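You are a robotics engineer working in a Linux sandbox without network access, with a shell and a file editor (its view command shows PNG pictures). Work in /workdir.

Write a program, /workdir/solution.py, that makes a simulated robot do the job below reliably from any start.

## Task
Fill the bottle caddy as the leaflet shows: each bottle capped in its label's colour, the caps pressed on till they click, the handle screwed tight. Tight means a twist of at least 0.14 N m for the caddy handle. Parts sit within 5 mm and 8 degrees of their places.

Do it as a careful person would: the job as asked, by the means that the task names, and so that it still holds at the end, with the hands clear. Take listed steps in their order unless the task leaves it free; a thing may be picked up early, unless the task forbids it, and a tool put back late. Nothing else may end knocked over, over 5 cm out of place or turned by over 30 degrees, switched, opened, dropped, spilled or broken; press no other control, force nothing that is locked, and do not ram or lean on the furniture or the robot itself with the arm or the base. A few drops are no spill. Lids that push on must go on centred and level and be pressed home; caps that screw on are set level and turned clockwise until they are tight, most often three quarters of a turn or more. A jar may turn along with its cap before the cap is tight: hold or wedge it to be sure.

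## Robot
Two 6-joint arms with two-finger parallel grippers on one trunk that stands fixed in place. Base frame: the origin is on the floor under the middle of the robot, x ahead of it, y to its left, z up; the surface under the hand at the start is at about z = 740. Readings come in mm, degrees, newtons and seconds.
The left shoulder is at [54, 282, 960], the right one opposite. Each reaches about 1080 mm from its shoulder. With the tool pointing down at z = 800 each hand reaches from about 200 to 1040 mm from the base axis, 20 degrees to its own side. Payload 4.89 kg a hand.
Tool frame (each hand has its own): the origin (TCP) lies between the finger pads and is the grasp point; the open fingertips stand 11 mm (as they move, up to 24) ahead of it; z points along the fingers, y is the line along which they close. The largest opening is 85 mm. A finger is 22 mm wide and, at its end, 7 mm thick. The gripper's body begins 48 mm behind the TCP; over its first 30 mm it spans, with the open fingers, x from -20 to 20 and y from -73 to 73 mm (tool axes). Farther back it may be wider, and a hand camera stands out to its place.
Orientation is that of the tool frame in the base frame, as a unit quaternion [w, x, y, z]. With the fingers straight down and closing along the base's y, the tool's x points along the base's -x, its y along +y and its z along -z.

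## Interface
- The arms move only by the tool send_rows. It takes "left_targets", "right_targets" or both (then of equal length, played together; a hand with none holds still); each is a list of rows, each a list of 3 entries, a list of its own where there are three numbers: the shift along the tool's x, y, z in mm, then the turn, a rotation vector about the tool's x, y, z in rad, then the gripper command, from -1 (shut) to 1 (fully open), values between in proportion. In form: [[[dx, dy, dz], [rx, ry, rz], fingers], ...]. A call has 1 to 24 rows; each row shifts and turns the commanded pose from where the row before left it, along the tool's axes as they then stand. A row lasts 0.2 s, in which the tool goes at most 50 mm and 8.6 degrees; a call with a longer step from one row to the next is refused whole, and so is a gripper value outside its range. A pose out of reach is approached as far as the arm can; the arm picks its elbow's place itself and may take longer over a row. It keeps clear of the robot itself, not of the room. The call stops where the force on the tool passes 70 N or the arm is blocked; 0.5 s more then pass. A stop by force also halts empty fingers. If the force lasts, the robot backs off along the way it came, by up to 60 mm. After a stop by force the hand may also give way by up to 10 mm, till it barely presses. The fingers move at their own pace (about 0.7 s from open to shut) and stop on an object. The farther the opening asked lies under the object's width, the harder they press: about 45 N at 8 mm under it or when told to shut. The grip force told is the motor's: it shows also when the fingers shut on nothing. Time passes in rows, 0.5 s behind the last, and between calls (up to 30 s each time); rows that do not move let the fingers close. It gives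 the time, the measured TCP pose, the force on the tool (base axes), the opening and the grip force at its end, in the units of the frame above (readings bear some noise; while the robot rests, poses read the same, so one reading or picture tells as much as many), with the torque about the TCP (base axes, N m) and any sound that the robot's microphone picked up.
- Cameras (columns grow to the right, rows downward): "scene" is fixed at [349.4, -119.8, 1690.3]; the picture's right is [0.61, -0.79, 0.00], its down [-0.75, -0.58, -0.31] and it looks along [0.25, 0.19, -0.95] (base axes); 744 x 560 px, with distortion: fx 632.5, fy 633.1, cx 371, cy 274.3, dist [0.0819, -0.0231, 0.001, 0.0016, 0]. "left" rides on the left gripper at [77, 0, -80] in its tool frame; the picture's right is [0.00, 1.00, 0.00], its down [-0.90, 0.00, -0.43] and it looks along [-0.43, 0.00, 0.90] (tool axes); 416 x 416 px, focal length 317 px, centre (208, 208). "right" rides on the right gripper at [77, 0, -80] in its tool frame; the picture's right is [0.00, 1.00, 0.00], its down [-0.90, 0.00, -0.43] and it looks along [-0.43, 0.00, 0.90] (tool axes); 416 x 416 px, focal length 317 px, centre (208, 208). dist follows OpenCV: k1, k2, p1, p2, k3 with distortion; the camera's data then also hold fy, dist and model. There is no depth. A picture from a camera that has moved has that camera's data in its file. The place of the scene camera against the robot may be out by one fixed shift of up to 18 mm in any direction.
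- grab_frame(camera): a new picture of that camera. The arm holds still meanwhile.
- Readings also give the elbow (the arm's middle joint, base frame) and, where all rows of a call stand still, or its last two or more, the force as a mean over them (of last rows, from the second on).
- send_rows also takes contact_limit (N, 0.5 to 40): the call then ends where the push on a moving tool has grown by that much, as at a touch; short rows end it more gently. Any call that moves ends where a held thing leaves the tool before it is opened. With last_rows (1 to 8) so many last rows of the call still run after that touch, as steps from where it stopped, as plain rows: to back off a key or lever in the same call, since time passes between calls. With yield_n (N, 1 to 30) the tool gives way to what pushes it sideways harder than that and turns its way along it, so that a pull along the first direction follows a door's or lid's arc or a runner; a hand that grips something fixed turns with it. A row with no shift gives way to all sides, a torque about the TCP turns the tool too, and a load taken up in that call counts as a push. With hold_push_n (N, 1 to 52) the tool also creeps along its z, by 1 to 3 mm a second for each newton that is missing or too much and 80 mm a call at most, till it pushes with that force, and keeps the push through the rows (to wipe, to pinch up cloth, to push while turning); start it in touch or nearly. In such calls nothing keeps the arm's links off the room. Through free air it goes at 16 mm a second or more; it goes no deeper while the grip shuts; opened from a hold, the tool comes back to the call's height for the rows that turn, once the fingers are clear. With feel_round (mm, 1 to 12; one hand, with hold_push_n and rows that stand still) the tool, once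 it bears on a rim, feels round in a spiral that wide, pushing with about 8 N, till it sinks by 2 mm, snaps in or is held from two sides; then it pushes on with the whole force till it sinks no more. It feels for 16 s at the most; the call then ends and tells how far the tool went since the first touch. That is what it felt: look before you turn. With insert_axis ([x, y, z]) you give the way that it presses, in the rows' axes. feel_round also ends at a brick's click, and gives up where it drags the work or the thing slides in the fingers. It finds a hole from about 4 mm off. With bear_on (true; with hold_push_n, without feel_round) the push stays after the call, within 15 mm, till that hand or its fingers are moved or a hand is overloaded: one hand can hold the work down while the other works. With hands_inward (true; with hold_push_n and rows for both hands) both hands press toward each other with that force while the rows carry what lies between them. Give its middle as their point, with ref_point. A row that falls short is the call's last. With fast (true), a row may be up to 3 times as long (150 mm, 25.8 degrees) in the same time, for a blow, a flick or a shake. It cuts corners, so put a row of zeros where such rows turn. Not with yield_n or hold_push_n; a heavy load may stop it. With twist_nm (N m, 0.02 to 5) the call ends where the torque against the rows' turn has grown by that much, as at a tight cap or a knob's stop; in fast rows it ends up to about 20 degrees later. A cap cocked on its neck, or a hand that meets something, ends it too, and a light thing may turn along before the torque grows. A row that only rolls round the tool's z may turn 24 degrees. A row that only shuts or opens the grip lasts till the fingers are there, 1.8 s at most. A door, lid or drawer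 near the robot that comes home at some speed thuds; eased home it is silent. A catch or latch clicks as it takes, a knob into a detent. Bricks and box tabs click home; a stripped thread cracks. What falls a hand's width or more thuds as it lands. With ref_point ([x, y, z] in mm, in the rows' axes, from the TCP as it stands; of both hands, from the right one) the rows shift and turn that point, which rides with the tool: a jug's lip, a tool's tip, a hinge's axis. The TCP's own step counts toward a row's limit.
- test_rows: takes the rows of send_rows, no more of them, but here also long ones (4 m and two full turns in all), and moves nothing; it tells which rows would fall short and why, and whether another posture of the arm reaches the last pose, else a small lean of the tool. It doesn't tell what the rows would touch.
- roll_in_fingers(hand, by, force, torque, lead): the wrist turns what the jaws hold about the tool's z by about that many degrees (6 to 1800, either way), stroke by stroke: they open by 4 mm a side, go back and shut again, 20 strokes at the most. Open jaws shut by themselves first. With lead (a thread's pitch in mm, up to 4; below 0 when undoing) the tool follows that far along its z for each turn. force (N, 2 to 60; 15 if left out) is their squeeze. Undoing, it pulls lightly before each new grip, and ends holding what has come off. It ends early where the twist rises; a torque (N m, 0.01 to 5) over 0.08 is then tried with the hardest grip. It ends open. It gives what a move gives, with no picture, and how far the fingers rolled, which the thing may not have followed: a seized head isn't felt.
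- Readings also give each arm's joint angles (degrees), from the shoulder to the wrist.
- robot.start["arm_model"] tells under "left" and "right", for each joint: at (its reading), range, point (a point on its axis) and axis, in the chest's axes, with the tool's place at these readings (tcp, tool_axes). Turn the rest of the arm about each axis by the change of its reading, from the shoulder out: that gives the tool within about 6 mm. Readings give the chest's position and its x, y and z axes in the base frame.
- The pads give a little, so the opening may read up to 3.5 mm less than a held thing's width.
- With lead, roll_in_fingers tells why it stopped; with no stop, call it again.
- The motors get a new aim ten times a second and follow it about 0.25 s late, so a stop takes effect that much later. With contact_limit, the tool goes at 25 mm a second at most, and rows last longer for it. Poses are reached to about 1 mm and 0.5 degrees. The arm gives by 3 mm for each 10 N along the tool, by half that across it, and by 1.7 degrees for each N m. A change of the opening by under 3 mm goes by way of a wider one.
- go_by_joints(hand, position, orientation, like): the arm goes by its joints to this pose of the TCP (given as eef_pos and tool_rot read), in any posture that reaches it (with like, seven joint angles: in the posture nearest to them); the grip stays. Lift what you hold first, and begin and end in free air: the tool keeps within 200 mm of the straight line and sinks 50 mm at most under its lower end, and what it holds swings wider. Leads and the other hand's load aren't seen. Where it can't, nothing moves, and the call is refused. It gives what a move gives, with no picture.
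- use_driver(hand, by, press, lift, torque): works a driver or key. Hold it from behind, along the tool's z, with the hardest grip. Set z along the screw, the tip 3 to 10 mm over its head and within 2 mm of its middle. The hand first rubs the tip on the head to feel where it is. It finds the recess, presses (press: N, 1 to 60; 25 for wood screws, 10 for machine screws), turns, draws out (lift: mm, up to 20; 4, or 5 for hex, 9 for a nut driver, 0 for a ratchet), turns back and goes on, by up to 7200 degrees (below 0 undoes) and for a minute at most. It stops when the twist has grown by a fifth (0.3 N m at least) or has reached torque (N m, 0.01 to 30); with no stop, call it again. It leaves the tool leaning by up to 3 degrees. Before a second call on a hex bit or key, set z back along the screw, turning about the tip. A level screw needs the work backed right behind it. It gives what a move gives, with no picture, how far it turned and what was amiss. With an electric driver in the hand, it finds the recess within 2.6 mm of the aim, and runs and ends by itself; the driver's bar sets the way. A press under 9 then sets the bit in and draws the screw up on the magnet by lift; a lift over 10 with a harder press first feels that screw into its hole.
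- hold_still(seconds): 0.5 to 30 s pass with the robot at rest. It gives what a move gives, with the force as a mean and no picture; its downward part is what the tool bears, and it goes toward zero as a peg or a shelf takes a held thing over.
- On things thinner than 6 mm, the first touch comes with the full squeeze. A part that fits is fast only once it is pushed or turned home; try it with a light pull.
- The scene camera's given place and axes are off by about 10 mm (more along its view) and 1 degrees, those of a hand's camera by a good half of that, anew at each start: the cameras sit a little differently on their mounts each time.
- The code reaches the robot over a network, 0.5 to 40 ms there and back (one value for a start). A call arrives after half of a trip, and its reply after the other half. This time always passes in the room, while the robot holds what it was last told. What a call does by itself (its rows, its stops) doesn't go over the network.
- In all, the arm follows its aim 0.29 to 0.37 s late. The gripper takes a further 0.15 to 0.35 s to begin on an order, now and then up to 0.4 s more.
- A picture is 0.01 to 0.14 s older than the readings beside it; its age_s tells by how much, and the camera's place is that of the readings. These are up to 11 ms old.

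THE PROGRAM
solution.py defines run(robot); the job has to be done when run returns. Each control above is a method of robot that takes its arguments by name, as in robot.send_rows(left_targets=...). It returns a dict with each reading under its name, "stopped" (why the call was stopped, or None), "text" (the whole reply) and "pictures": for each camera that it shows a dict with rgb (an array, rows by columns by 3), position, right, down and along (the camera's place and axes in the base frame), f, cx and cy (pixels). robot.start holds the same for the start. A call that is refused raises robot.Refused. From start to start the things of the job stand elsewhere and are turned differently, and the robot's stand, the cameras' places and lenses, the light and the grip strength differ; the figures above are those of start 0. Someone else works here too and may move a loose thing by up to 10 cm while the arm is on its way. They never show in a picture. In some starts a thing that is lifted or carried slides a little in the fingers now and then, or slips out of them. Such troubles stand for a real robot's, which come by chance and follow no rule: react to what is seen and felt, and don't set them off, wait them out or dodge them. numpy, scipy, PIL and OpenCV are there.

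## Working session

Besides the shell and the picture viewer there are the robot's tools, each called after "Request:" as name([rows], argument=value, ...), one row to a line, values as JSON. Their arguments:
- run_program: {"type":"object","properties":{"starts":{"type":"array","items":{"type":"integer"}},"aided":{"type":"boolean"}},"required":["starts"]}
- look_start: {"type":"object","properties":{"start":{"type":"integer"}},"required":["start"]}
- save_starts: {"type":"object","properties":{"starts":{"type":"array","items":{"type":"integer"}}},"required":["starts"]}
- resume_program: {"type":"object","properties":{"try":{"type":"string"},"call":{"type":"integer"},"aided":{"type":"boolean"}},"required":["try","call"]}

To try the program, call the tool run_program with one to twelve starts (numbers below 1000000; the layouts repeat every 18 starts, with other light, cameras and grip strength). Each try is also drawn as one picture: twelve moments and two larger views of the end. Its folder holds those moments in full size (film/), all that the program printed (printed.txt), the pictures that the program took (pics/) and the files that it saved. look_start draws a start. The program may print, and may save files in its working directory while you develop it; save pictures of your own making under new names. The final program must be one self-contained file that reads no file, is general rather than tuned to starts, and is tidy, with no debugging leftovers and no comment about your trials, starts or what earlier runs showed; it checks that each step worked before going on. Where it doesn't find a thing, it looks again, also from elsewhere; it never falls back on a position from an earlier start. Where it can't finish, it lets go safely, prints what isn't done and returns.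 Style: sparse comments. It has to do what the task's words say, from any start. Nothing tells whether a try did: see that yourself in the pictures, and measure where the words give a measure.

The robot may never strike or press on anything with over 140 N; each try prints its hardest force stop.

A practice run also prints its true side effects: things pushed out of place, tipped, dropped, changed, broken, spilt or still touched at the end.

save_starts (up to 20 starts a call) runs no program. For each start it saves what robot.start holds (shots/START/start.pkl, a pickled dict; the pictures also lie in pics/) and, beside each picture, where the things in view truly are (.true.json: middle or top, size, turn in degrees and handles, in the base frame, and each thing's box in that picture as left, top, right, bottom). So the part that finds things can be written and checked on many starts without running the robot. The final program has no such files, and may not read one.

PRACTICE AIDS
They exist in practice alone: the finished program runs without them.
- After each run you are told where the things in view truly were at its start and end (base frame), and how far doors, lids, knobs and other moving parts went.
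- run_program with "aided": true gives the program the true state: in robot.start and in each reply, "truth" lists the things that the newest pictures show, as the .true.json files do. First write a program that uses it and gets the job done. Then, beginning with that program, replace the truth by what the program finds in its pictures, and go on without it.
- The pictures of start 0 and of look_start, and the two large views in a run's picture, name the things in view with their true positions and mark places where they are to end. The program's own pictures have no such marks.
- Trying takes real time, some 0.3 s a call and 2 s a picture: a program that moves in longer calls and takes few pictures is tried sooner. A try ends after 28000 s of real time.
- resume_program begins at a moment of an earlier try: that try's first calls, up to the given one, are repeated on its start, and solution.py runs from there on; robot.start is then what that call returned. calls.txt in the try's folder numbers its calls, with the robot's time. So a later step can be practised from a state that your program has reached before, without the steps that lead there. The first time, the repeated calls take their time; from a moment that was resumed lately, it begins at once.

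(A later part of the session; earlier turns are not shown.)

```bash
cd /workdir/dev; cat p1_base.py p2_view.py p3_caddy.py
```

```text
"""Fills the bottle caddy as its leaflet shows: bottles, then caps, then the handle."""
from collections import Counter, namedtuple
from dataclasses import dataclass, field
from functools import lru_cache

import cv2
import numpy as np
from scipy.ndimage import distance_transform_edt, map_coordinates
from scipy.optimize import least_squares
from scipy.spatial.transform import Rotation

# Heights in the base frame and sizes of the parts, in mm.
TABLE, FLOOR, PLATE, STUD = 740.0, 748.0, 795.0, 811.0
CADDY_HALF = np.array([76.0, 134.0])
HOLE_RADIUS = 22.3
HOLES = np.array([[x, y] for y in (96.0, 32.0, -32.0, -96.0) for x in (38.0, -38.0)])
BOTTLE_RADIUS, BOTTLE_HEIGHT, NECK_RADIUS = 21.0, 122.0, 10.0
CAP_RADIUS, CAP_HEIGHT = 14.0, 18.0
HANDLE_HEIGHT, BAR_HALF, BAR_RADIUS, SHAFT_RADIUS = 125.6, 27.8, 8.6, 7.0
COLOURS = ("green", "red", "blue", "yellow")
UP = np.array([0.0, 0.0, 1.0])


def unit(v):
    return v / np.maximum(np.linalg.norm(v, axis=-1, keepdims=True), 1e-9)


def at(xy, z):
    xy = np.asarray(xy, float)[..., :2]
    return np.concatenate([xy, np.broadcast_to(np.asarray(z, float)[..., None], xy.shape[:-1] + (1,))], -1)


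def heading(degrees):
    angle = np.radians(degrees)
    return np.stack([np.cos(angle), np.sin(angle), 0 * angle], -1)


def bearing(direction):
    return np.degrees(np.arctan2(direction[1], direction[0]))


def ring(count):
    return heading(np.arange(count) * 360.0 / count)


def placed(pose, points):
    """Points given in a frame (x, y, degrees) that stands on the floor, in the base frame."""
    points = np.asarray(points, float)
    flat = points[..., :1] * heading(pose[2]) + points[..., 1:2] * heading(pose[2] + 90)
    return flat + at(pose, 0) + (points[..., 2:] * UP if points.shape[-1] > 2 else 0)


def within(pose, points):
    offset = np.asarray(points, float) - at(pose, 0)
    return np.stack([offset @ heading(pose[2]), offset @ heading(pose[2] + 90), offset[..., 2]], -1)


def turned(degrees):
    return Rotation.from_euler("z", degrees, degrees=True).as_matrix()


def ramp(value, zero, one):
    return np.clip((value - zero) / (one - zero), 0, 1)


def box_corners(xs, ys, zs):
    return np.array([[x, y, z] for x in xs for y in ys for z in zs], float)


def tip_reach(width):
    return 24.0 - 13.0 * (width / 85.0) ** 2.5


def finger_boxes(width):
    """Pad, knuckle and root of both fingers, as x, y and z spans in the tool frame."""
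    half, tip = width / 2, tip_reach(width)
    boxes = [((-11, 11), (half, half + 9), (tip - 20, tip)),
             ((-11, 11), (half, half + 14), (tip - 40, tip - 20)),
             ((-19, 19), (half, half + 20), (tip - 52, tip - 40)),
             ((-14, 14), (half + 20, half + 33), (tip - 62, tip - 42)),
             ((-20, 20), (half / 2, half + 30), (-50, tip - 52)),
             ((-20, 20), (0, 73), (-78, -50))]
    return boxes + [(xs, (-ys[1], -ys[0]), zs) for xs, ys, zs in boxes]


class Camera:
    """Where a hand camera sits; `error` is its fitted shift (mm) and turn (rad) in its own axes."""

    def __init__(self, picture, tcp, tool):
        axes = picture_axes(picture)
        self.offset = axes.T @ (np.array(picture["position"]) - tcp)
        self.to_tool = axes.T @ tool
        self.error = np.zeros(6)
        self.tint = None


def picture_axes(picture):
    u, _, vt = np.linalg.svd(np.array([picture["right"], picture["down"], picture["along"]]).T)
    return u @ vt


class View:
    """One picture with its geometry and its colours relative to the table's."""

    def __init__(self, picture, camera, tcp, width):
        self.camera, self.tcp, self.width = camera, np.array(tcp, float), width
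        self.given = picture_axes(picture)
        self.tool = self.given @ camera.to_tool
        self.focal, self.centre = picture["f"], np.array([picture["cx"], picture["cy"]])
        self.rgb = picture["rgb"]
        self.size = self.rgb.shape[1::-1]
        self.aim()
        self.balance()

    def aim(self, error=None):
        error = self.camera.error if error is None else error
        self.origin = self.tcp + self.given @ (self.camera.offset + error[:3])
        self.axes = self.given @ Rotation.from_rotvec(error[3:]).as_matrix()

    def project(self, points):
        local = (points - self.origin) @ self.axes
        return local[..., :2] / np.maximum(local[..., 2:], 1.0) * self.focal + self.centre

    def on_level(self, pixels, z):
        flat = (np.asarray(pixels, float) - self.centre) / self.focal
        rays = at(flat, 1.0) @ self.axes.T
        return self.origin + rays * ((z - self.origin[2]) / np.minimum(rays[..., 2:], -1e-3))

    def cover(self, solids, margin=0):
        """Mask of the pixels that show any of the convex solids, each given by its corners."""
        mask = np.zeros(self.size[::-1], np.uint8)
        for corners in solids:
            hull = cv2.convexHull(np.clip(self.project(corners), -4000, 4000).round().astype(np.int32))
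            cv2.fillConvexPoly(mask, hull, 1)
            if margin:
                cv2.polylines(mask, [hull], True, 1, 2 * margin)
        return mask > 0

    def balance(self):
        camera = self.camera
        fingers = [self.tcp + box_corners(*box) @ self.tool.T for box in finger_boxes(self.width)]
        self.clear = ~self.cover(fingers, 22 if camera.tint is None else 3)
        self.smooth = cv2.GaussianBlur(self.rgb.astype(np.float32), (0, 0), 0.7) + 6
        chroma = np.log(self.smooth[..., [0, 2]] / self.smooth[..., 1:2])
        light = np.log(self.smooth.mean(2))
        beige = (abs(chroma - (0.1, -0.18)) < 0.17).all(2) & (light > np.percentile(light, 35))
        beige &= self.clear & (self.rgb[..., 0] < 250)
        beige = beige if beige.sum() > 500 else self.clear
        self.tint = np.median(chroma[beige], 0)
        self.light = light - np.median(light[beige])
        self.shades = shades(chroma - (self.tint if camera.tint is None else camera.tint), self.light, self.rgb)

    def sees(self, point, clear=None):
        return np.isfinite(self.sample(self.light, np.array([point]), clear)[0])

    def sample(self, image, points, clear=None):
        """Values of the image at the points, NaN where they are out of sight."""
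        return read_pixels(image, self.project(points), self.clear if clear is None else clear)


def shades(chroma, light, rgb):
    """How well each pixel matches each kind of surface, from 0 to 1."""
    hue = np.degrees(np.arctan2(chroma[..., 1], chroma[..., 0]))
    strength = np.linalg.norm(chroma, axis=-1)

    def like(centre, spread, weakest, strongest=9.0):
        off = abs((hue - centre + 180) % 360 - 180)
        return (ramp(off, spread + 10, spread) * ramp(strength, 0.6 * weakest, weakest)
                * ramp(strength, 1.3 * strongest, strongest))

    glare, burnt = ramp(rgb[..., 0].astype(float), 240, 253), ramp(rgb[..., 1].astype(float), 244, 252)
    warmth, cast = chroma @ heading(-58)[:2], chroma @ heading(32)[:2]
    return {"green": like(-153, 18, 0.35), "red": like(3, 8, 0.45), "blue": like(112, 16, 0.42),
            "yellow": np.maximum(like(-86, 10, 0.42), burnt * ramp(chroma[..., 1], -0.08, -0.15)),
            "wood": like(-52, 12, 0.22, 0.55), "sky": like(138, 12, 0.28),
            "grey": like(118, 28, 0.085, 0.24) * ramp(light, -0.85, -0.6) * (1 - burnt),
            "table": ramp(np.hypot(warmth - 0.02, 2 * cast) - 0.08 * glare - 0.1 * burnt, 0.13, 0.09)
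            * ramp(light, -1.2, -0.9)}


def read_pixels(image, pixels, clear):
    where = pixels.reshape(-1, 2).T[::-1]
    seen = map_coordinates(clear.view(np.uint8), where, order=0) > 0
    values = np.full(len(seen), np.nan, np.float32)
    values[seen] = map_coordinates(image, where[:, seen], order=1, mode="nearest")
    return values.reshape(pixels.shape[:-1])


def grid(centre, half, step):
    xs, ys = (np.arange(-h, h + step / 2, step) + c for c, h in zip(centre[:2], np.broadcast_to(half, 2)))
    return np.stack(np.meshgrid(xs, ys, indexing="ij"), -1)


def mean_seen(values, axis=-1, least=0.5):
    """Mean over the values in sight; NaN where fewer than the share `least` are."""
    seen = np.isfinite(values)
    mean = np.where(seen, values, 0).sum(axis) / np.maximum(seen.sum(axis), 1)
    return np.where(seen.mean(axis) >= least, mean, np.nan)


def summit(profiles, steps):
    """Place and height of each profile's maximum; the height is 0 where that lies at an end."""
    best = np.clip(profiles.argmax(1), 1, len(steps) - 2)
    before, peak, after = (profiles[np.arange(len(best)), best + k] for k in (-1, 0, 1))
    place = steps[best] + 0.25 * np.clip((before - after) / np.minimum(before - 2 * peak + after, -1e-9), -2, 2)
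    return place, np.where((peak >= before) & (peak >= after), peak, 0)


def votes(views, shade, points, masks=None, least=1):
    """Mean match of the points with a shade over the views that see them."""
    masks = masks or [None] * len(views)
    values = np.stack([view.sample(view.shades[shade], points, mask) for view, mask in zip(views, masks)], -1)
    return np.nan_to_num(mean_seen(values, least=(min(least, len(views)) - 0.5) / len(views)))


def peaks(score, places, least, apart):
    score, places = np.nan_to_num(score).ravel().copy(), places.reshape(score.size, -1)
    while score.size and score.max() > least:
        index = score.argmax()
        yield index
        score[np.linalg.norm(places[:, :2] - places[index, :2], axis=1) < apart] = 0


def smoothed(plan, size):
    return cv2.blur(np.nan_to_num(plan).astype(np.float32), (size, size))


def spot_caddy(views, centre, filled=()):
    """Rough pose of the caddy from the pattern of its dark holes and of the bottles in them, and how clear that is."""
    cells = grid(centre, 300, 3)
    plan = mean_seen(np.array([view.sample(view.light, at(cells, PLATE)) for view in views]), 0, 1e-3)

    def shifted(image, offsets):
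        padded = np.pad(image, 50, constant_values=np.nan)
        return np.stack([padded[50 + i:50 + i + len(image), 50 + j:50 + j + len(image)]
                         for i, j in np.round(offsets[:, :2] / 3).astype(int)], -1)

    rim = shifted(plan, 29 * ring(16))
    hollow = mean_seen(shifted(plan, 16 * ring(16)))
    evenness = mean_seen(abs(rim - mean_seen(rim)[..., None]))
    holes = np.tanh(np.maximum(mean_seen(rim) - hollow - evenness, -0.1) / 0.12)
    tops = [votes(views, shade, at(cells, FLOOR + BOTTLE_HEIGHT)) for shade in ("grey", *COLOURS) if filled]
    tops = np.max([smoothed(top, 4) - smoothed(top, 20) for top in tops] + [np.zeros(plan.shape)], 0)
    best = (0.0, None)
    for angle in range(-90, 90, 3):
        offsets = placed((0, 0, angle), HOLES)
        match = np.where(np.isin(range(len(HOLES)), filled), shifted(tops, offsets), shifted(holes, offsets))
        score = np.nan_to_num(match).mean(-1)
        index = np.unravel_index(score.argmax(), score.shape)
        if score[index] > best[0]:
            best = (score[index], np.array([*cells[index], angle]))
    return best[1], best[0]


def plate_outline(pose):
    """Points on the rims and borders of the caddy's plate, and the ways that lead onto the plate."""
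    round_ = ring(32)[:, :2]
    points = [hole + HOLE_RADIUS * round_ for hole in HOLES]
    inward = [round_] * len(HOLES)
    along = np.linspace(-0.95, 0.95, 32)[:, None]
    for out in np.array([[1, 0], [-1, 0], [0, 1], [0, -1]]):
        points.append((out + along * out[::-1]) * CADDY_HALF)
        inward.append(np.tile(-out, (32, 1)))
    return at(placed(pose, np.vstack(points)), PLATE), placed((0, 0, pose[2]), np.vstack(inward))


def plate_edges(view, pose, reach, clear):
    points, inward = plate_outline(pose)
    pixels = view.project(points)
    normals = unit(view.project(points + 0.1 * inward) - pixels)
    tangents = unit(view.project(points + 0.1 * np.cross(inward, UP)) - pixels)
    normals = unit(normals - tangents * (normals * tangents).sum(1, keepdims=True))
    steps = np.arange(-reach - 1, reach + 1.01, 0.5)
    light = read_pixels(view.light, pixels[:, None] + steps[:, None] * normals[:, None], clear)
    offset, rise = summit(np.nan_to_num(light[:, 2:] - light[:, :-2]), steps[1:-1])
    return pixels + offset[:, None] * normals, normals, (rise > 0.008) & np.isfinite(light).all(1)


def edges_in_sight(view, clear, pose):
    return np.isfinite(view.sample(view.light, plate_outline(pose)[0], clear)).sum()


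def fit_caddy(views, pose, reaches, masks=None, calibrate=False):
    """Fits the caddy's pose to its edges, and with `calibrate` also the camera's place on the hand."""
    camera = views[0].camera
    state = np.concatenate([pose, camera.error]) if calibrate else np.array(pose, float)
    masks = masks or [view.clear for view in views]

    def misses(state, found):
        points = plate_outline(state[:3])[0]
        result = []
        for view, (edges, normals, seen) in zip(views, found):
            view.aim(state[3:] if calibrate else None)
            result.append(((view.project(points) - edges) * normals).sum(1)[seen])
        prior = state[3:] / np.array([8, 8, 8, 0.02, 0.02, 0.02]) if calibrate else (state - pose) / 50
        return np.concatenate(result + [prior])

    for reach in reaches:
        found = [plate_edges(view, state[:3], reach, mask) for view, mask in zip(views, masks)]
        scale = [1, 1, 0.5, 1, 1, 1, 0.004, 0.004, 0.004][:len(state)]
        state = least_squares(misses, state, args=(found,), loss="cauchy", f_scale=reach / 6, x_scale=scale).x
        close = abs(misses(state, found)) < 0.8
    if calibrate:
        camera.error = state[3:]
    return state[:3], close.sum() / max(sum(edges_in_sight(*pair, state[:3]) for pair in zip(views, masks)), 40)
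```

```bash
cd /workdir/dev; cat p4_things.py p5_room.py
```

```text
def round_solid(*levels):
    return np.vstack([radius * ring(40) + z * UP for radius, z in levels])


def bar_solid():
    corners = np.vstack([[y, z] + 4.1 * ring(16)[:, :2] for y in (-4.3, 4.3) for z in (-4.8, 4.5)])
    return np.vstack([np.insert(corners * size, 0, x, 1) for size, reach in ((1, BAR_HALF - 2), (0.75, BAR_HALF))
                      for x in (-reach, reach)]) + (HANDLE_HEIGHT - BAR_RADIUS) * UP


# Convex pieces of each kind of thing from its foot up, with the shade they show ("paint": the thing's colour).
PIECES = {
    "bottle": [(round_solid((BOTTLE_RADIUS - 0.5, 0), (BOTTLE_RADIUS - 0.5, 49)), None),
               (round_solid((BOTTLE_RADIUS, 49.4), (BOTTLE_RADIUS, 80)), "paint"),
               (round_solid((BOTTLE_RADIUS, 80), (BOTTLE_RADIUS - 0.5, 85), (NECK_RADIUS, 101)), None),
               (round_solid((13.6, 103.5), (13.6, 104.5)), "grey"),
               (round_solid((NECK_RADIUS, 105), (NECK_RADIUS, 119.7), (9, 121.2)), "grey")],
    "cap": [(round_solid((CAP_RADIUS, 0), (CAP_RADIUS, CAP_HEIGHT)), "paint")],
    "handle": [(round_solid((8.75, 0), (8.75, 15.6)), None),
               (round_solid((8.5, 15.6), (SHAFT_RADIUS, 35)), "wood"),
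               (round_solid((SHAFT_RADIUS, 35), (SHAFT_RADIUS, HANDLE_HEIGHT - 2 * BAR_RADIUS)), "wood"),
               (bar_solid(), "wood")],
}
HEIGHTS = {"bottle": BOTTLE_HEIGHT, "cap": CAP_HEIGHT, "handle": HANDLE_HEIGHT}
RADII = {"bottle": BOTTLE_RADIUS, "cap": CAP_RADIUS, "handle": BAR_RADIUS}


@dataclass(eq=False)
class Thing:
    """A bottle, a cap or the handle. Its z axis runs from foot to top; the handle's bar lies along x."""
    kind: str
    colour: str
    foot: np.ndarray
    axes: np.ndarray = field(default_factory=lambda: np.eye(3))

    def __str__(self):
        return f"{self.colour} {self.kind}".strip()

    @property
    def upright(self):
        return self.axes[2, 2] > 0.97

    @property
    def flipped(self):
        return self.axes[2, 2] < -0.97

    @property
    def middle(self):
        return self.point(HEIGHTS[self.kind] / 2)

    def point(self, height):
        return self.foot + height * self.axes[:, 2]

    def solids(self):
        return [self.foot + corners @ self.axes.T for corners, _ in PIECES[self.kind]]

    def pieces(self):
        names = [self.colour if shade == "paint" else shade for _, shade in PIECES[self.kind]]
        return list(zip(self.solids(), names))

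    def moved(self, shift, turn=(0, 0, 0), about=0.0):
        """A copy, shifted and turned (rotation vector, degrees) about the point at height `about` on its axis."""
        axes = Rotation.from_rotvec(np.radians(turn)).as_matrix() @ self.axes
        return Thing(self.kind, self.colour, self.point(about) + shift - about * axes[:, 2], axes)

    def turned_over(self):
        return Thing(self.kind, self.colour, self.point(HEIGHTS[self.kind]), self.axes * [1, -1, -1])

    def relative_to(self, origin, axes):
        return Thing(self.kind, self.colour, (self.foot - origin) @ axes, axes.T @ self.axes)

    def carried_by(self, origin, axes):
        return Thing(self.kind, self.colour, origin + axes @ self.foot, axes @ self.axes)


def silhouette(view, corners):
    """Evenly spaced places on a convex solid's outline, as weights of its corners, and the inward normals."""
    pixels = view.project(corners)
    first = cv2.convexHull(pixels.astype(np.float32), returnPoints=False)[:, 0]
    second = np.roll(first, -1)
    sides = pixels[second] - pixels[first]
    lengths = np.linalg.norm(sides, axis=1)
    marks = np.linspace(0, lengths.sum(), int(np.clip(lengths.sum() / 2.5, 12, 120)), endpoint=False)
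    side = np.searchsorted(np.cumsum(lengths), marks, "right")
    share = (marks - np.cumsum(lengths)[side] + lengths[side]) / lengths[side]
    weights = np.zeros((len(marks), len(corners)))
    weights[np.arange(len(marks)), first[side]] = 1 - share
    weights[np.arange(len(marks)), second[side]] = share
    normals = unit(sides[side] @ [[0, 1], [-1, 0]])
    return weights, normals * np.sign(((pixels.mean(0) - weights @ pixels) * normals).sum())


def trace(view, pieces, reach, clear):
    """For each piece, where its outline is seen in the picture."""
    found = []
    for index, (corners, shade) in enumerate(pieces):
        if shade is None:
            continue
        hiding = [solid for k, (solid, other) in enumerate(pieces) if k > index or (k < index and other == shade)]
        weights, normals = silhouette(view, corners)
        pixels = weights @ view.project(corners)
        open_ = np.isfinite(read_pixels(view.light, pixels - normals, clear & ~view.cover(hiding)))
        weights, normals, pixels = weights[open_], normals[open_], pixels[open_]
        steps = np.arange(-reach - 3, reach + 3.01, 0.5)
        line = pixels[:, None] + steps[:, None] * normals[:, None]
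        match = read_pixels(view.shades[shade], line, clear)
        colour = np.stack([read_pixels(view.smooth[..., k], line, clear) for k in range(3)], -1)
        gate = np.nan_to_num(match[:, 10:] - match[:, :-10])
        change = np.nan_to_num(np.linalg.norm(colour[:, 6:-4] - colour[:, 4:-6], axis=-1))
        strength = change * ramp(gate, 0.1, 0.5)
        offset, peak = summit(strength, steps[5:-5])
        found.append((index, weights, normals, pixels + offset[:, None] * normals, peak > 1.0))
    return found


def fit_outline(views, build, spread, reaches, masks=None):
    """Fits the pieces that `build` makes of a state to the pictures. Gives the state and the share that fits."""
    spread = np.asarray(spread, float)
    state = np.zeros(len(spread))
    masks = masks or [view.clear for view in views]

    def misses(state, traced):
        pieces = build(state)
        result = [((weights @ view.project(pieces[index][0]) - edges) * normals).sum(1)[seen]
                  for view, found in zip(views, traced) for index, weights, normals, edges, seen in found]
        return np.concatenate(result + [state / spread])

    for reach in reaches:
        traced = [trace(view, build(state), reach, mask) for view, mask in zip(views, masks)]
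        state = least_squares(misses, state, args=(traced,), loss="cauchy", f_scale=max(reach / 4, 0.5)).x
    expected = sum(len(seen) for found in traced for *_, seen in found)
    return state, (abs(misses(state, traced)[:-len(state)]) < 1.2).sum() / max(expected, 20)


def refine(views, thing, masks=None, reaches=(5, 3, 2)):
    """The thing moved to fit the pictures, and the share of its outline that fits."""
    middle = HEIGHTS[thing.kind] / 2
    pairs = [(view, view.clear if masks is None else masks[k]) for k, view in enumerate(views)]
    pairs = [(view, mask) for view, mask in pairs if any(view.sees(thing.point(z), mask) for z in (middle, 2 * middle))]
    if not pairs:
        return thing, 0.0
    views, masks = zip(*sorted(pairs, key=lambda pair: np.linalg.norm(pair[0].origin - thing.foot))[:8])
    lying = not (thing.upright or thing.flipped)
    spread = (8, 8, 10 * (lying or thing.kind == "handle"), 8 * (lying and thing.kind != "cap" and len(views) > 2))
    free = np.array(spread) > 0

    def shifted(state):
        change = np.zeros(4)
        change[free] = state
        return thing.moved(at(change, 0), change[2] * UP + change[3] * np.cross(thing.axes[:, 2], UP))

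    state, share = fit_outline(views, lambda state: shifted(state).pieces(), np.array(spread)[free], reaches, masks)
    return shifted(state), share


def top_match(views, thing):
    """How well the top of an upright thing, or what lies just under it, shows its shade; NaN if no view sees it."""
    points = np.array([thing.point(HEIGHTS[thing.kind] - depth) + 4 * ring(8) for depth in (1, 14)])
    matches = [mean_seen(view.sample(view.shades[thing.pieces()[-1][1]], points), least=1).max() for view in views]
    return mean_seen(np.array(matches), least=1e-3)


def label_votes(views, feet):
    """How much of each colour is seen where the label of a bottle on each foot would face the cameras."""
    result = {colour: [] for colour in COLOURS}
    for view in views:
        way = view.origin - feet - 65 * UP
        sideways = np.where(np.linalg.norm(way[:, :2], axis=1) > 0.15 * way[:, 2], 1, np.nan)
        facing = np.degrees(np.arctan2(way[:, 1], way[:, 0]))[:, None] + [-45, 0, 45]
        points = np.concatenate([feet[:, None] + BOTTLE_RADIUS * heading(facing) + z * UP for z in (55, 65, 75)], 1)
        for colour in COLOURS:
            result[colour].append(mean_seen(view.sample(view.shades[colour], points)) * sideways)
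    return np.stack([np.nan_to_num(mean_seen(np.array(result[colour]), 0, 1e-3)) for colour in COLOURS], -1)


def find_bottles(views, cells, allowed, colours, masks):
    plan = votes(views, "grey", at(cells, TABLE + BOTTLE_HEIGHT))
    necks = (1.3 * smoothed(plan, 4) - smoothed(plan, 16)) * allowed
    feet, necks = at(cells[necks > 0.3], TABLE), necks[necks > 0.3]
    labels = label_votes(views, feet)
    found = []
    for index in peaks(necks * labels.max(1), feet, 0.08, 25):
        found.append(refine(views, Thing("bottle", COLOURS[labels[index].argmax()], feet[index])))
    return found


def leaning(direction, rise):
    """Axes of a thing that points to a compass direction and rises by so many degrees."""
    return Rotation.from_euler("ZX", [direction + 90, 90 - rise], degrees=True).as_matrix()


def mark_score(views, feet, turns, marks):
    """How well the marks (shade, points on the thing, weight) fit for each foot and turn."""
    return sum(weight * votes(views, shade, feet[..., None, :] + np.array(points) @ turns.swapaxes(-1, -2)).mean(-1)
               for shade, points, weight in marks)


def best_matches(views, sample, height, places, turns, marks):
    """The few poses in which the marks fit best, each refined. The sample's point at `height` is put on the places."""
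    if not len(places):
        return []
    feet = places[:, None] - height * turns[:, :, 2]
    score = mark_score(views, feet, turns, marks)
    return [refine(views, Thing(sample.kind, sample.colour, feet[k, score[k].argmax()], turns[score[k].argmax()]))
            for k in list(peaks(score.max(1), places, 0.6, 25))[:3]]


def find_fallen_bottles(views, cells, allowed, colours, _):
    label = [[x, 0, z] for x in (-10, 0, 10) for z in (53, 77)]
    neck, beside_neck = [[0, 0, z] for z in (108, 113, 118)], [[-19, 0, 113], [19, 0, 113], [0, 0, 132]]
    found = []
    for level, rise in ((0, 0), (0, 12), (0, 24), (20, -12)):
        turns = np.array([leaning(way, rise) for way in range(0, 360, 6)])
        height = TABLE + BOTTLE_RADIUS + level + 113 * turns[0, 2, 2]
        plan = votes(views, "grey", at(cells, height))
        necks = list(peaks((1.3 * smoothed(plan, 4) - smoothed(plan, 14)) * allowed, cells, 0.6, 5))
        for colour in colours:
            marks = [(colour, label, 0.7), ("grey", neck, 0.3), ("grey", beside_neck, -0.3)]
            places = at(cells.reshape(-1, 2)[necks], height)
            matches = best_matches(views, Thing("bottle", colour, UP), 113, places, turns, marks)
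            found += [(bottle, share) for bottle, share in matches if share > 0.35]
    return found


def hollowness(views, cap, height):
    """How much darker the middle of an end of the cap is than its rim; a value in between if it is not seen."""
    end, across = cap.point(height), ring(12) @ cap.axes.T
    facing = [view for view in views if unit(view.origin - end) @ unit(end - cap.middle) > 0.35]
    depths = [mean_seen(view.sample(view.light, end + 12 * across) - view.sample(view.light, end + 4 * across))
              for view in facing]
    depths = [depth for depth in depths if np.isfinite(depth)]
    return np.median(depths) if depths else 0.25


def find_caps(views, cells, allowed, colours, masks):
    """Looks for caps that stand, lie on their side or are upside down."""
    found = []
    for colour in colours:
        plan = votes(views, colour, at(cells, TABLE + CAP_HEIGHT), masks)
        for index in peaks((1.5 * smoothed(plan, 6) - smoothed(plan, 16)) * allowed, cells, 0.6, 22):
            place = cells.reshape(-1, 2)[index]
            cap, share = refine(views, Thing("cap", colour, at(place, TABLE)), masks)
            for axes in [leaning(way, 0) for way in range(0, 180, 30) if 0.2 < share < 0.75]:
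                foot = at(place, TABLE + CAP_RADIUS) - CAP_HEIGHT / 2 * axes[:, 2]
                lying, lying_share = refine(views, Thing("cap", colour, foot, axes), masks, (8, 5, 3, 2))
                if lying_share - 0.1 > share:
                    cap, share = lying, lying_share - 0.1
            log("  hollow", cap, cap.foot, round(share, 2), round(hollowness(views, cap, CAP_HEIGHT), 2), round(hollowness(views, cap, 0), 2)) if share > 0.45 else None #D
            wrong_way = hollowness(views, cap, CAP_HEIGHT) > hollowness(views, cap, 0)
            found.append((cap.turned_over() if wrong_way else cap, share))
    return found


def find_handle(views, cells, *_):
    """Looks for the handle standing, lying or leaning on something."""
    shaft = [[0, 0, z] for z in range(25, 110, 12)]
    bar = [[x, 0, HANDLE_HEIGHT - BAR_RADIUS] for x in (-23, -15, 15, 23)]
    no_wood = ("wood", [[x, 0, z] for x in (-17, 17) for z in (30, 50, 70)] + [[0, 0, 4], [0, 0, 10]], -0.4)
    marks = [("wood", shaft, 0.55), ("wood", bar, 0.45), no_wood]
    stances = [(level, turned(np.arange(0, 180, 10)[:, None])) for level in (TABLE, TABLE + 15)]
    for level, rise in ((0, 0), (0, 8), (0, 16), (0, 24), (15, -7)):
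        stances.append((TABLE + BAR_RADIUS + level, np.array([leaning(way, rise) for way in range(0, 360, 6)])))
    found = []
    for level, turns in stances:
        height = level + HANDLE_HEIGHT / 2 * turns[0, 2, 2]
        plan = votes(views, "wood", at(cells, height))
        thin = smoothed(plan, 3) - 0.6 * smoothed(plan, 13)
        middles = at(cells.reshape(-1, 2)[list(peaks(thin, cells, 0.5, 5))], height)
        for thing, share in best_matches(views, Thing("handle", "", UP), HANDLE_HEIGHT / 2, middles, turns, marks):
            doubt = 0 if thing.upright else mark_score(views, thing.foot, thing.axes, [no_wood])
            found.append((thing, share + doubt))
        if any(thing.upright and share > 0.7 for thing, share in found):
            break
    return found


# The leaflet's stand, in a frame under the middle of its front edge, with x leading away from the robot.
SLAB_TOP, SLAB_HALF, BOARD_TOP = 822.0, 215.0, 1084.0
BOARD_FOOT, BOARD_SLOPE = np.array([7.0, 0.0, 826.0]), unit(np.array([165.0, 0.0, 256.0]))
STAND_PIECES = [(box_corners((10, 195), (-206, 206), (TABLE, 810)), None),
                (box_corners((0, 200), (-SLAB_HALF, SLAB_HALF), (810, SLAB_TOP)), "sky"),
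                (np.array([[x, y, z] for x, z in ((5, 826), (172, BOARD_TOP), (190, 826)) for y in (-211, 211)]), None)]


def find_stand(views, caddy):
    """Pose of the leaflet's stand, from the blue edge of its slab."""
    cells = grid(caddy + [170, 0, 0], (110, 500), 3)
    plan = votes(views, "sky", at(cells, SLAB_TOP - 6)).astype(np.float32)
    edge = np.linspace(-1, 1, 30)[:, None] * [0, SLAB_HALF - 5]
    ends = [[x, side * (SLAB_HALF + y)] for side in (-1, 1) for x in (0, 3) for y in (6, 12)]
    best = (0.0, None)
    for angle in np.arange(-10, 10.1, 1):
        kernel = np.zeros((41, 161), np.float32)
        for points, weight in ((edge, 1.0), (edge - [12, 0], -0.5), (ends, -0.3)):
            rows, columns = (np.round(placed((0, 0, angle), points)[:, :2] / 3).astype(int) + [20, 80]).T
            np.add.at(kernel, (rows, columns), weight / len(points))
        score = cv2.filter2D(plan, -1, kernel, borderType=cv2.BORDER_CONSTANT)
        if score.max() > best[0]:
            best = (score.max(), np.array([*cells.reshape(-1, 2)[score.argmax()], angle]))
    if best[0] < 0.3:
        return None
    pose = best[1]

    def build(state):
        return [(placed(pose + state, corners), shade) for corners, shade in STAND_PIECES]

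    return pose + fit_outline(views, build, (8, 8, 2), (6, 3, 2))[0]


def read_leaflet(views, stand):
    """The colour for each hole, from the leaflet's picture of the caddy from above; None if it is not clear."""
    centres = 0.46 * HOLES + [61.7, -134.5]
    spots = centres[:, None, None] + grid((0, 0), 8, 2).reshape(-1, 1, 2) + 3 * ring(6)[:, :2]
    points = placed(stand, BOARD_FOOT + spots[..., :1] * BOARD_SLOPE + spots[..., 1:] * [0, 1, 0])
    match = np.stack([votes(views, colour, points).mean(-1) for colour in COLOURS], -1)
    match = match[:, match.max(2).sum(0).argmax()]
    return [COLOURS[k] for k in match.argmax(1)] if match.max(1).min() > 0.4 else None
```

```bash
cd /workdir/dev; cat p6_model.py p7_arm.py
```

```text
SEAT_LEVELS = {"bottle": FLOOR, "cap": 854.0, "handle": 796.0}
LEAST_SHARE = {"bottle": 0.22, "cap": 0.45, "handle": 0.42}
CADDY_SHARE = 0.28
FINDERS = [("bottle", find_bottles), ("bottle", find_fallen_bottles), ("cap", find_caps), ("handle", find_handle)]
CADDY_BOX = box_corners(*np.outer(CADDY_HALF, (-1, 1)), (TABLE, PLATE))
CLUTTER_TOPS, ABOVE_ALL = (TABLE + 30, TABLE + 88), 900.0


def block(corners, rounded=False):
    """Middle, half sizes and corner radius of the upright block round the corners."""
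    low, high = corners.min(0), corners.max(0)
    return (low + high) / 2, (high - low) / 2, rounded * (high - low)[:2].min() / 2


def block_distances(points, middle, half, radius):
    x, y, z = (abs(points - middle) - half + [radius, radius, 0]).T
    return np.maximum(np.hypot(np.maximum(x, 0), np.maximum(y, 0)) + np.minimum(np.maximum(x, y), 0) - radius, z)


BOUNDS = {kind: [block(corners, True) for corners, _ in pieces] for kind, pieces in PIECES.items()}
BOUNDS["caddy"] = [block(CADDY_BOX), block(round_solid((6, PLATE), (6, STUD)))]
BOUNDS["stand"] = [block(corners) for corners, _ in STAND_PIECES[:2]]


def reshaped(mask, sizes):
    """The mask grown (or, for a size under zero, shrunk) by one square after the other."""
    for size in sizes:
        mask = (cv2.dilate if size > 0 else cv2.erode)(mask.astype(np.uint8), np.ones((abs(size), abs(size))))
    return mask > 0


class Room:
    """What is known about the table: the caddy, the leaflet, the loose things and everything in the way."""

    def __init__(self):
        self.caddy = self.centre = self.stand = self.colours = self.cells = None
        self.loose, self.done, self.clutter, self.failures = [], set(), [], []

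    def seat(self, kind, hole):
        """The thing as it is to end up."""
        if kind == "handle":
            return Thing(kind, "", at(self.caddy, SEAT_LEVELS[kind]), turned(self.caddy[2] + 90))
        return Thing(kind, self.colours[hole], at(placed(self.caddy, HOLES[hole]), SEAT_LEVELS[kind]))

    def open_seats(self, kind):
        holes = [None] if kind == "handle" else np.argsort(-HOLES[:, 0], kind="stable").tolist()
        return [hole for hole in holes if (kind, hole) not in self.done]

    def seated(self):
        return [self.seat(*key) for key in sorted(self.done, key=str)]

    def things(self, but=None):
        return [thing for thing in self.loose if thing is not but] + self.seated()

    def lacking(self, held):
        """How many things of each name are still needed and not found."""
        needed = Counter(str(self.seat(kind, hole)) for kind in PIECES for hole in self.open_seats(kind))
        return needed - Counter(map(str, self.loose + held))

    def masks(self, views, things, furniture=()):
        solids = [solid for thing in things for solid in thing.solids()] + list(furniture)
        return [view.clear & ~view.cover(solids, 3) for view in views]

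    def follow_caddy(self, views):
        """Finds the caddy anew, wherever it has been moved. Tells whether that worked."""
        filled = [hole for kind, hole in self.done if kind == "bottle"]
        fits = []
        for self.caddy in [pose for pose in (spot_caddy(views, self.centre, filled)[0], self.caddy) if pose is not None]:
            fits.append(fit_caddy(views, self.caddy, (8, 5, 3, 2), self.masks(views, self.seated())))
        pose, share = max(fits, key=lambda fit: fit[1])
        log("caddy", fits) #D
        if share > CADDY_SHARE:
            self.caddy = pose
        return share > CADDY_SHARE

    def check_seats(self, views):
        """Strikes off what is not seen in its place, and takes note of bottles that have dropped into a hole."""
        def seen(kind, hole):
            log("  seat", kind, hole, (kind, hole) in self.done, round(float(top_match(views, self.seat(kind, hole))), 2)) #D
            return top_match(views, self.seat(kind, hole)) > 0.3

        self.done = {(kind, hole) for kind, hole in self.done
                     if seen(kind, hole) or (kind == "bottle" and seen("cap", hole))}
        for hole in self.open_seats("bottle"):
            if seen("bottle", hole):
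                bottle = self.seat("bottle", hole)
                bottle.colour = COLOURS[label_votes(views, bottle.foot[None]).argmax()]
                if bottle.colour == self.colours[hole]:
                    self.done.add(("bottle", hole))
                else:
                    self.loose.append(bottle)

    def take_stock(self, views, held):
        """Finds the loose things and the clutter around them."""
        self.loose = []
        self.check_seats(views)
        caddy = [placed(self.caddy, CADDY_BOX)]
        on_table = smoothed(votes(views, "table", at(self.cells, TABLE)), 24) > 0.25
        on_table &= (abs(within(self.caddy, at(self.cells, 0))[..., :2]) > CADDY_HALF + 8).any(-1)
        for kind, find in FINDERS:
            colours = {name.rpartition(" ")[0] for name in self.lacking(held) if name.endswith(kind)}
            if colours:
                masks = self.masks(views, self.things(), caddy)
                self.admit(find(views, self.cells, on_table, sorted(colours), masks), held)
        stand = [placed(self.stand, corners) for corners, _ in STAND_PIECES]
        self.map_clutter(views, self.masks(views, self.things(), caddy + stand))

    def admit(self, candidates, held):
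        for thing, share in sorted(candidates, key=lambda candidate: -candidate[1]):
            apart = all(np.linalg.norm(thing.middle - other.middle) > 18 for other in self.things())
            log("  cand", thing, thing.foot, thing.axes[:, 2], round(share, 2)) if share > 0.15 else None #D
            if share > LEAST_SHARE[thing.kind] and apart and self.lacking(held)[str(thing)]:
                self.loose.append(thing)

    def map_clutter(self, views, masks):
        """Distance maps to whatever else hides the table, and to the inside of wide patches, which may be tall."""
        seen = [view.sample(view.shades["table"], at(self.cells, TABLE + 6), mask) for view, mask in zip(views, masks)]
        taken = reshaped(mean_seen(np.array(seen), 0, 1e-3) < 0.3, (3, -7, 5))
        self.clutter = [3 * np.where(layer, 0.5 - distance_transform_edt(layer), distance_transform_edt(~layer) - 0.5)
                        for layer in (taken, reshaped(taken, (11, -35, 17)))]

    def clutter_distance(self, layer, points):
        return map_coordinates(self.clutter[layer], (points[:, :2] - self.cells[0, 0]).T / 3, order=1, mode="nearest")

    def board_distances(self, points):
        """Distances to the leaflet's board and to any tall thing in line with it."""
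        local = within(self.stand, points)
        beside = np.minimum(abs(local[:, 1]) - SLAB_HALF, self.clutter_distance(1, points))
        before = (local - BOARD_FOOT) @ np.cross(BOARD_SLOPE, [0, 1, 0])
        return np.maximum.reduce([before, beside, -local[:, 0], SLAB_TOP - points[:, 2], points[:, 2] - BOARD_TOP])

    def gap(self, points, things, enough):
        """Distance from the points to the nearest obstacle. The table counts as lower: fingers work close to it."""
        gap = min(points[:, 2].min() - TABLE + 8, enough)
        if not self.clutter:
            return gap
        gap = self.board_distances(points[points[:, 0] > self.stand[0] - 70]).min(initial=gap)
        for layer, top in enumerate(CLUTTER_TOPS):
            low = points[points[:, 2] < top + gap]
            gap = np.maximum(self.clutter_distance(layer, low), low[:, 2] - top).min(initial=gap)
        low = points[points[:, 2] < ABOVE_ALL + gap]
        for thing in things:
            near = low[np.hypot(*(low - thing.middle).T[:2]) < gap + (30 if thing.upright else 75)]
            for bounds in BOUNDS[thing.kind] if len(near) else []:
                gap = block_distances((near - thing.foot) @ thing.axes, *bounds).min(initial=gap)
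        for pose, name in ((self.caddy, "caddy"), (self.stand, "stand")):
            local = within(pose, low[low[:, 2] < SLAB_TOP + gap])
            for bounds in BOUNDS[name]:
                gap = block_distances(local, *bounds).min(initial=gap)
        return gap

    def in_sight(self, view, thing):
        """Whether nothing stands between the camera and the thing's top."""
        top = max(thing.foot, thing.point(HEIGHTS[thing.kind] - 1), key=lambda end: end[2])
        return self.gap(np.linspace(top, view.origin, 40), self.things(thing), 9) > 5

    def missing_from(self, view):
        """The name of something that the picture ought to show and does not."""
        clear = self.masks([view], self.things())
        from_above = unit(view.origin - at(self.caddy, PLATE))[2] > 0.5
        if from_above and edges_in_sight(view, clear[0], self.caddy) >= 60:
            if fit_caddy([view], self.caddy, (8, 5, 3, 2), clear)[1] < CADDY_SHARE:
                return "caddy"
        for thing in self.loose:
            near = thing.upright and np.linalg.norm(thing.point(HEIGHTS[thing.kind]) - view.origin) < 350
            if near and top_match([view], thing) < 0.1 and self.in_sight(view, thing):
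                return str(thing)
        return None


# A pose of a hand is x, y, z of the TCP, then yaw, tilt and roll (degrees) away from pointing straight down.
DOWN = np.diag([-1.0, 1.0, -1.0])


class Mishap(Exception):
    """A step did not go as planned; the table has to be looked at again."""


def tool_axes(poses):
    return Rotation.from_euler("ZYX", np.asarray(poses)[..., 3:], degrees=True).as_matrix() @ DOWN


def pose_at(position, yaw=0.0, tilt=0.0):
    return np.array([*position, yaw, tilt, 0.0])


def raised(pose, height):
    return pose + [0, 0, height, 0, 0, 0]


def backed(pose, distance):
    return pose - distance * np.append(tool_axes(pose)[:, 2], [0, 0, 0])


def steps(start, goal, shift, turn):
    """Poses from just after the start to the goal."""
    change = goal - start
    count = np.ceil(max(np.linalg.norm(change[:3]) / shift, abs(change[3:]).sum() / turn, 1))
    return np.linspace(start, goal, int(count) + 1)[1:]


def skin(xs, ys, zs, spacing=8):
    lines = [np.linspace(low, high, int(np.ceil((high - low) / spacing)) + 1) for low, high in (xs, ys, zs)]
    points = box_corners(*lines)
    return points[((points == points.min(0)) | (points == points.max(0))).any(1)]


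@lru_cache
def hand_points(width):
    """Points on the fingers, the gripper's body, the camera and the wrist, in the tool frame."""
    boxes = finger_boxes(width) + [((-54, -31), (-17, 17), (-120, -80)), ((38, 98), (-13, 13), (-115, -80))]
    rings = [(38, z) for z in range(-78, -150, -14)] + [(50, z) for z in range(-150, -301, -25)]
    return np.vstack([skin(*box) for box in boxes] + [radius * ring(24) + z * UP for radius, z in rings])


def swept(points, poses):
    poses = np.atleast_2d(poses)
    return (poses[:, None, :3] + points @ tool_axes(poses).swapaxes(1, 2)).reshape(-1, 3)


class Arm:
    """One arm with its gripper and camera. `load` is the held thing in the tool frame, `span` its width there."""

    def __init__(self, robot, name):
        self.robot, self.name = robot, name
        self.shoulder = np.add(robot.start["arm_model"][name]["point"][0], robot.start["chest position"])
        self.side = np.sign(self.shoulder[1])
        self.rest = pose_at((400, 420 * self.side, 1130))
        self.opening, self.load, self.span, self.camera, self.sounds = 85.0, None, 0.0, None, []
        self.note(robot.start)

    def note(self, reply):
        self.reply = reply
        self.axes = Rotation.from_quat(np.roll(self.reading("tool_rot"), -1)).as_matrix()
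        self.pose = np.append(self.reading("eef_pos"), Rotation.from_matrix(self.axes @ DOWN).as_euler("ZYX", degrees=True))
        self.sounds += [str(reply["heard"])] if reply.get("heard") else []

    def reading(self, name):
        return self.reply[f"{self.name}_{name}"]

    def held(self):
        return self.load and self.load.carried_by(self.pose[:3], self.axes)

    def reaches(self, poses, farthest=803):
        """Whether the arm reaches all of the poses; upper arm and forearm together measure 817 mm."""
        axes = tool_axes(np.atleast_2d(poses))
        wrist = np.atleast_2d(poses)[:, :3] - 242 * axes[:, :, 2]
        off_trunk = (wrist[:, 0] > 120) & (np.linalg.norm(wrist - self.shoulder * [1, -1, 1], axis=1) > 280)
        wrist = wrist - self.shoulder
        aside = np.arcsin(np.minimum(134 / np.linalg.norm(wrist[:, :2], axis=1), 1))
        across = heading(bearing(wrist.T) + self.side * np.degrees(aside) + 90)
        link = np.cross(axes[:, :, 2], across)
        stretch = np.linalg.norm(wrist - 100 * unit(link) + 134 * self.side * across, axis=1)
        wrist_free = ((unit(link) * axes[:, :, 0]).sum(1) < 0.9) & (np.linalg.norm(link, axis=1) > 0.4)
        return bool(((stretch > 170) & (stretch < farthest) & wrist_free & off_trunk).all())

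    def go(self, goal, shift=45.0, turn=8.0, **limits):
        """Moves straight to a pose. Tells whether one of the limits ended the move."""
        path = np.vstack([self.pose, steps(self.pose, goal, shift, turn)])
        axes = tool_axes(path)
        rows = [[(axes[k].T @ (path[k + 1, :3] - path[k, :3])).tolist(),
                 Rotation.from_matrix(axes[k].T @ axes[k + 1]).as_rotvec().tolist()] for k in range(len(path) - 1)]
        return any(self.send(rows[first:first + 24], **limits) for first in range(0, len(rows), 24))

    def send(self, rows, **limits):
        rows = [[*row, self.opening / 42.5 - 1] for row in rows]
        self.note(self.robot.send_rows(**{f"{self.name}_targets": rows}, **limits))
        stop = self.reply["stopped"]
        log("   ", self.name[0], self.reply["clock"], self.pose, "F", self.reading("force"), "T", self.reading("wrist_torque"), "w", self.reading("width"), limits or "", stop or "", self.reply.get("heard", "")) #D
        if self.load and (self.reading("width") < self.span / 2 or "left the tool" in (stop or "")):
            lost, self.load = self.load, None
            raise Mishap(f"the {lost} slipped out of the fingers")
        if stop and not (limits and "asked" in stop):
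            raise Mishap(f"the {self.name} arm stopped: {stop}")
        return bool(stop)

    def settle(self, goal, tolerance=0.4):
        """Moves to a pose and works off what is left of the error across the way of approach."""
        self.go(goal, shift=20)
        for _ in range(4):
            if np.linalg.norm((goal - self.pose)[:2]) < tolerance:
                break
            self.go(self.pose + 0.7 * (goal - self.pose))

    def grip(self, opening):
        if opening != self.opening:
            self.opening, self.load = opening, None
            self.send([[[0, 0, 0], [0, 0, 0]]])

    def look(self):
        picture = self.robot.grab_frame(camera=self.name)["pictures"][self.name]
        self.camera = self.camera or Camera(picture, self.pose[:3], self.axes)
        view = View(picture, self.camera, self.pose[:3], self.reading("width"))
        if self.load:
            view.clear &= ~view.cover(self.held().solids(), 3)
        return view
```

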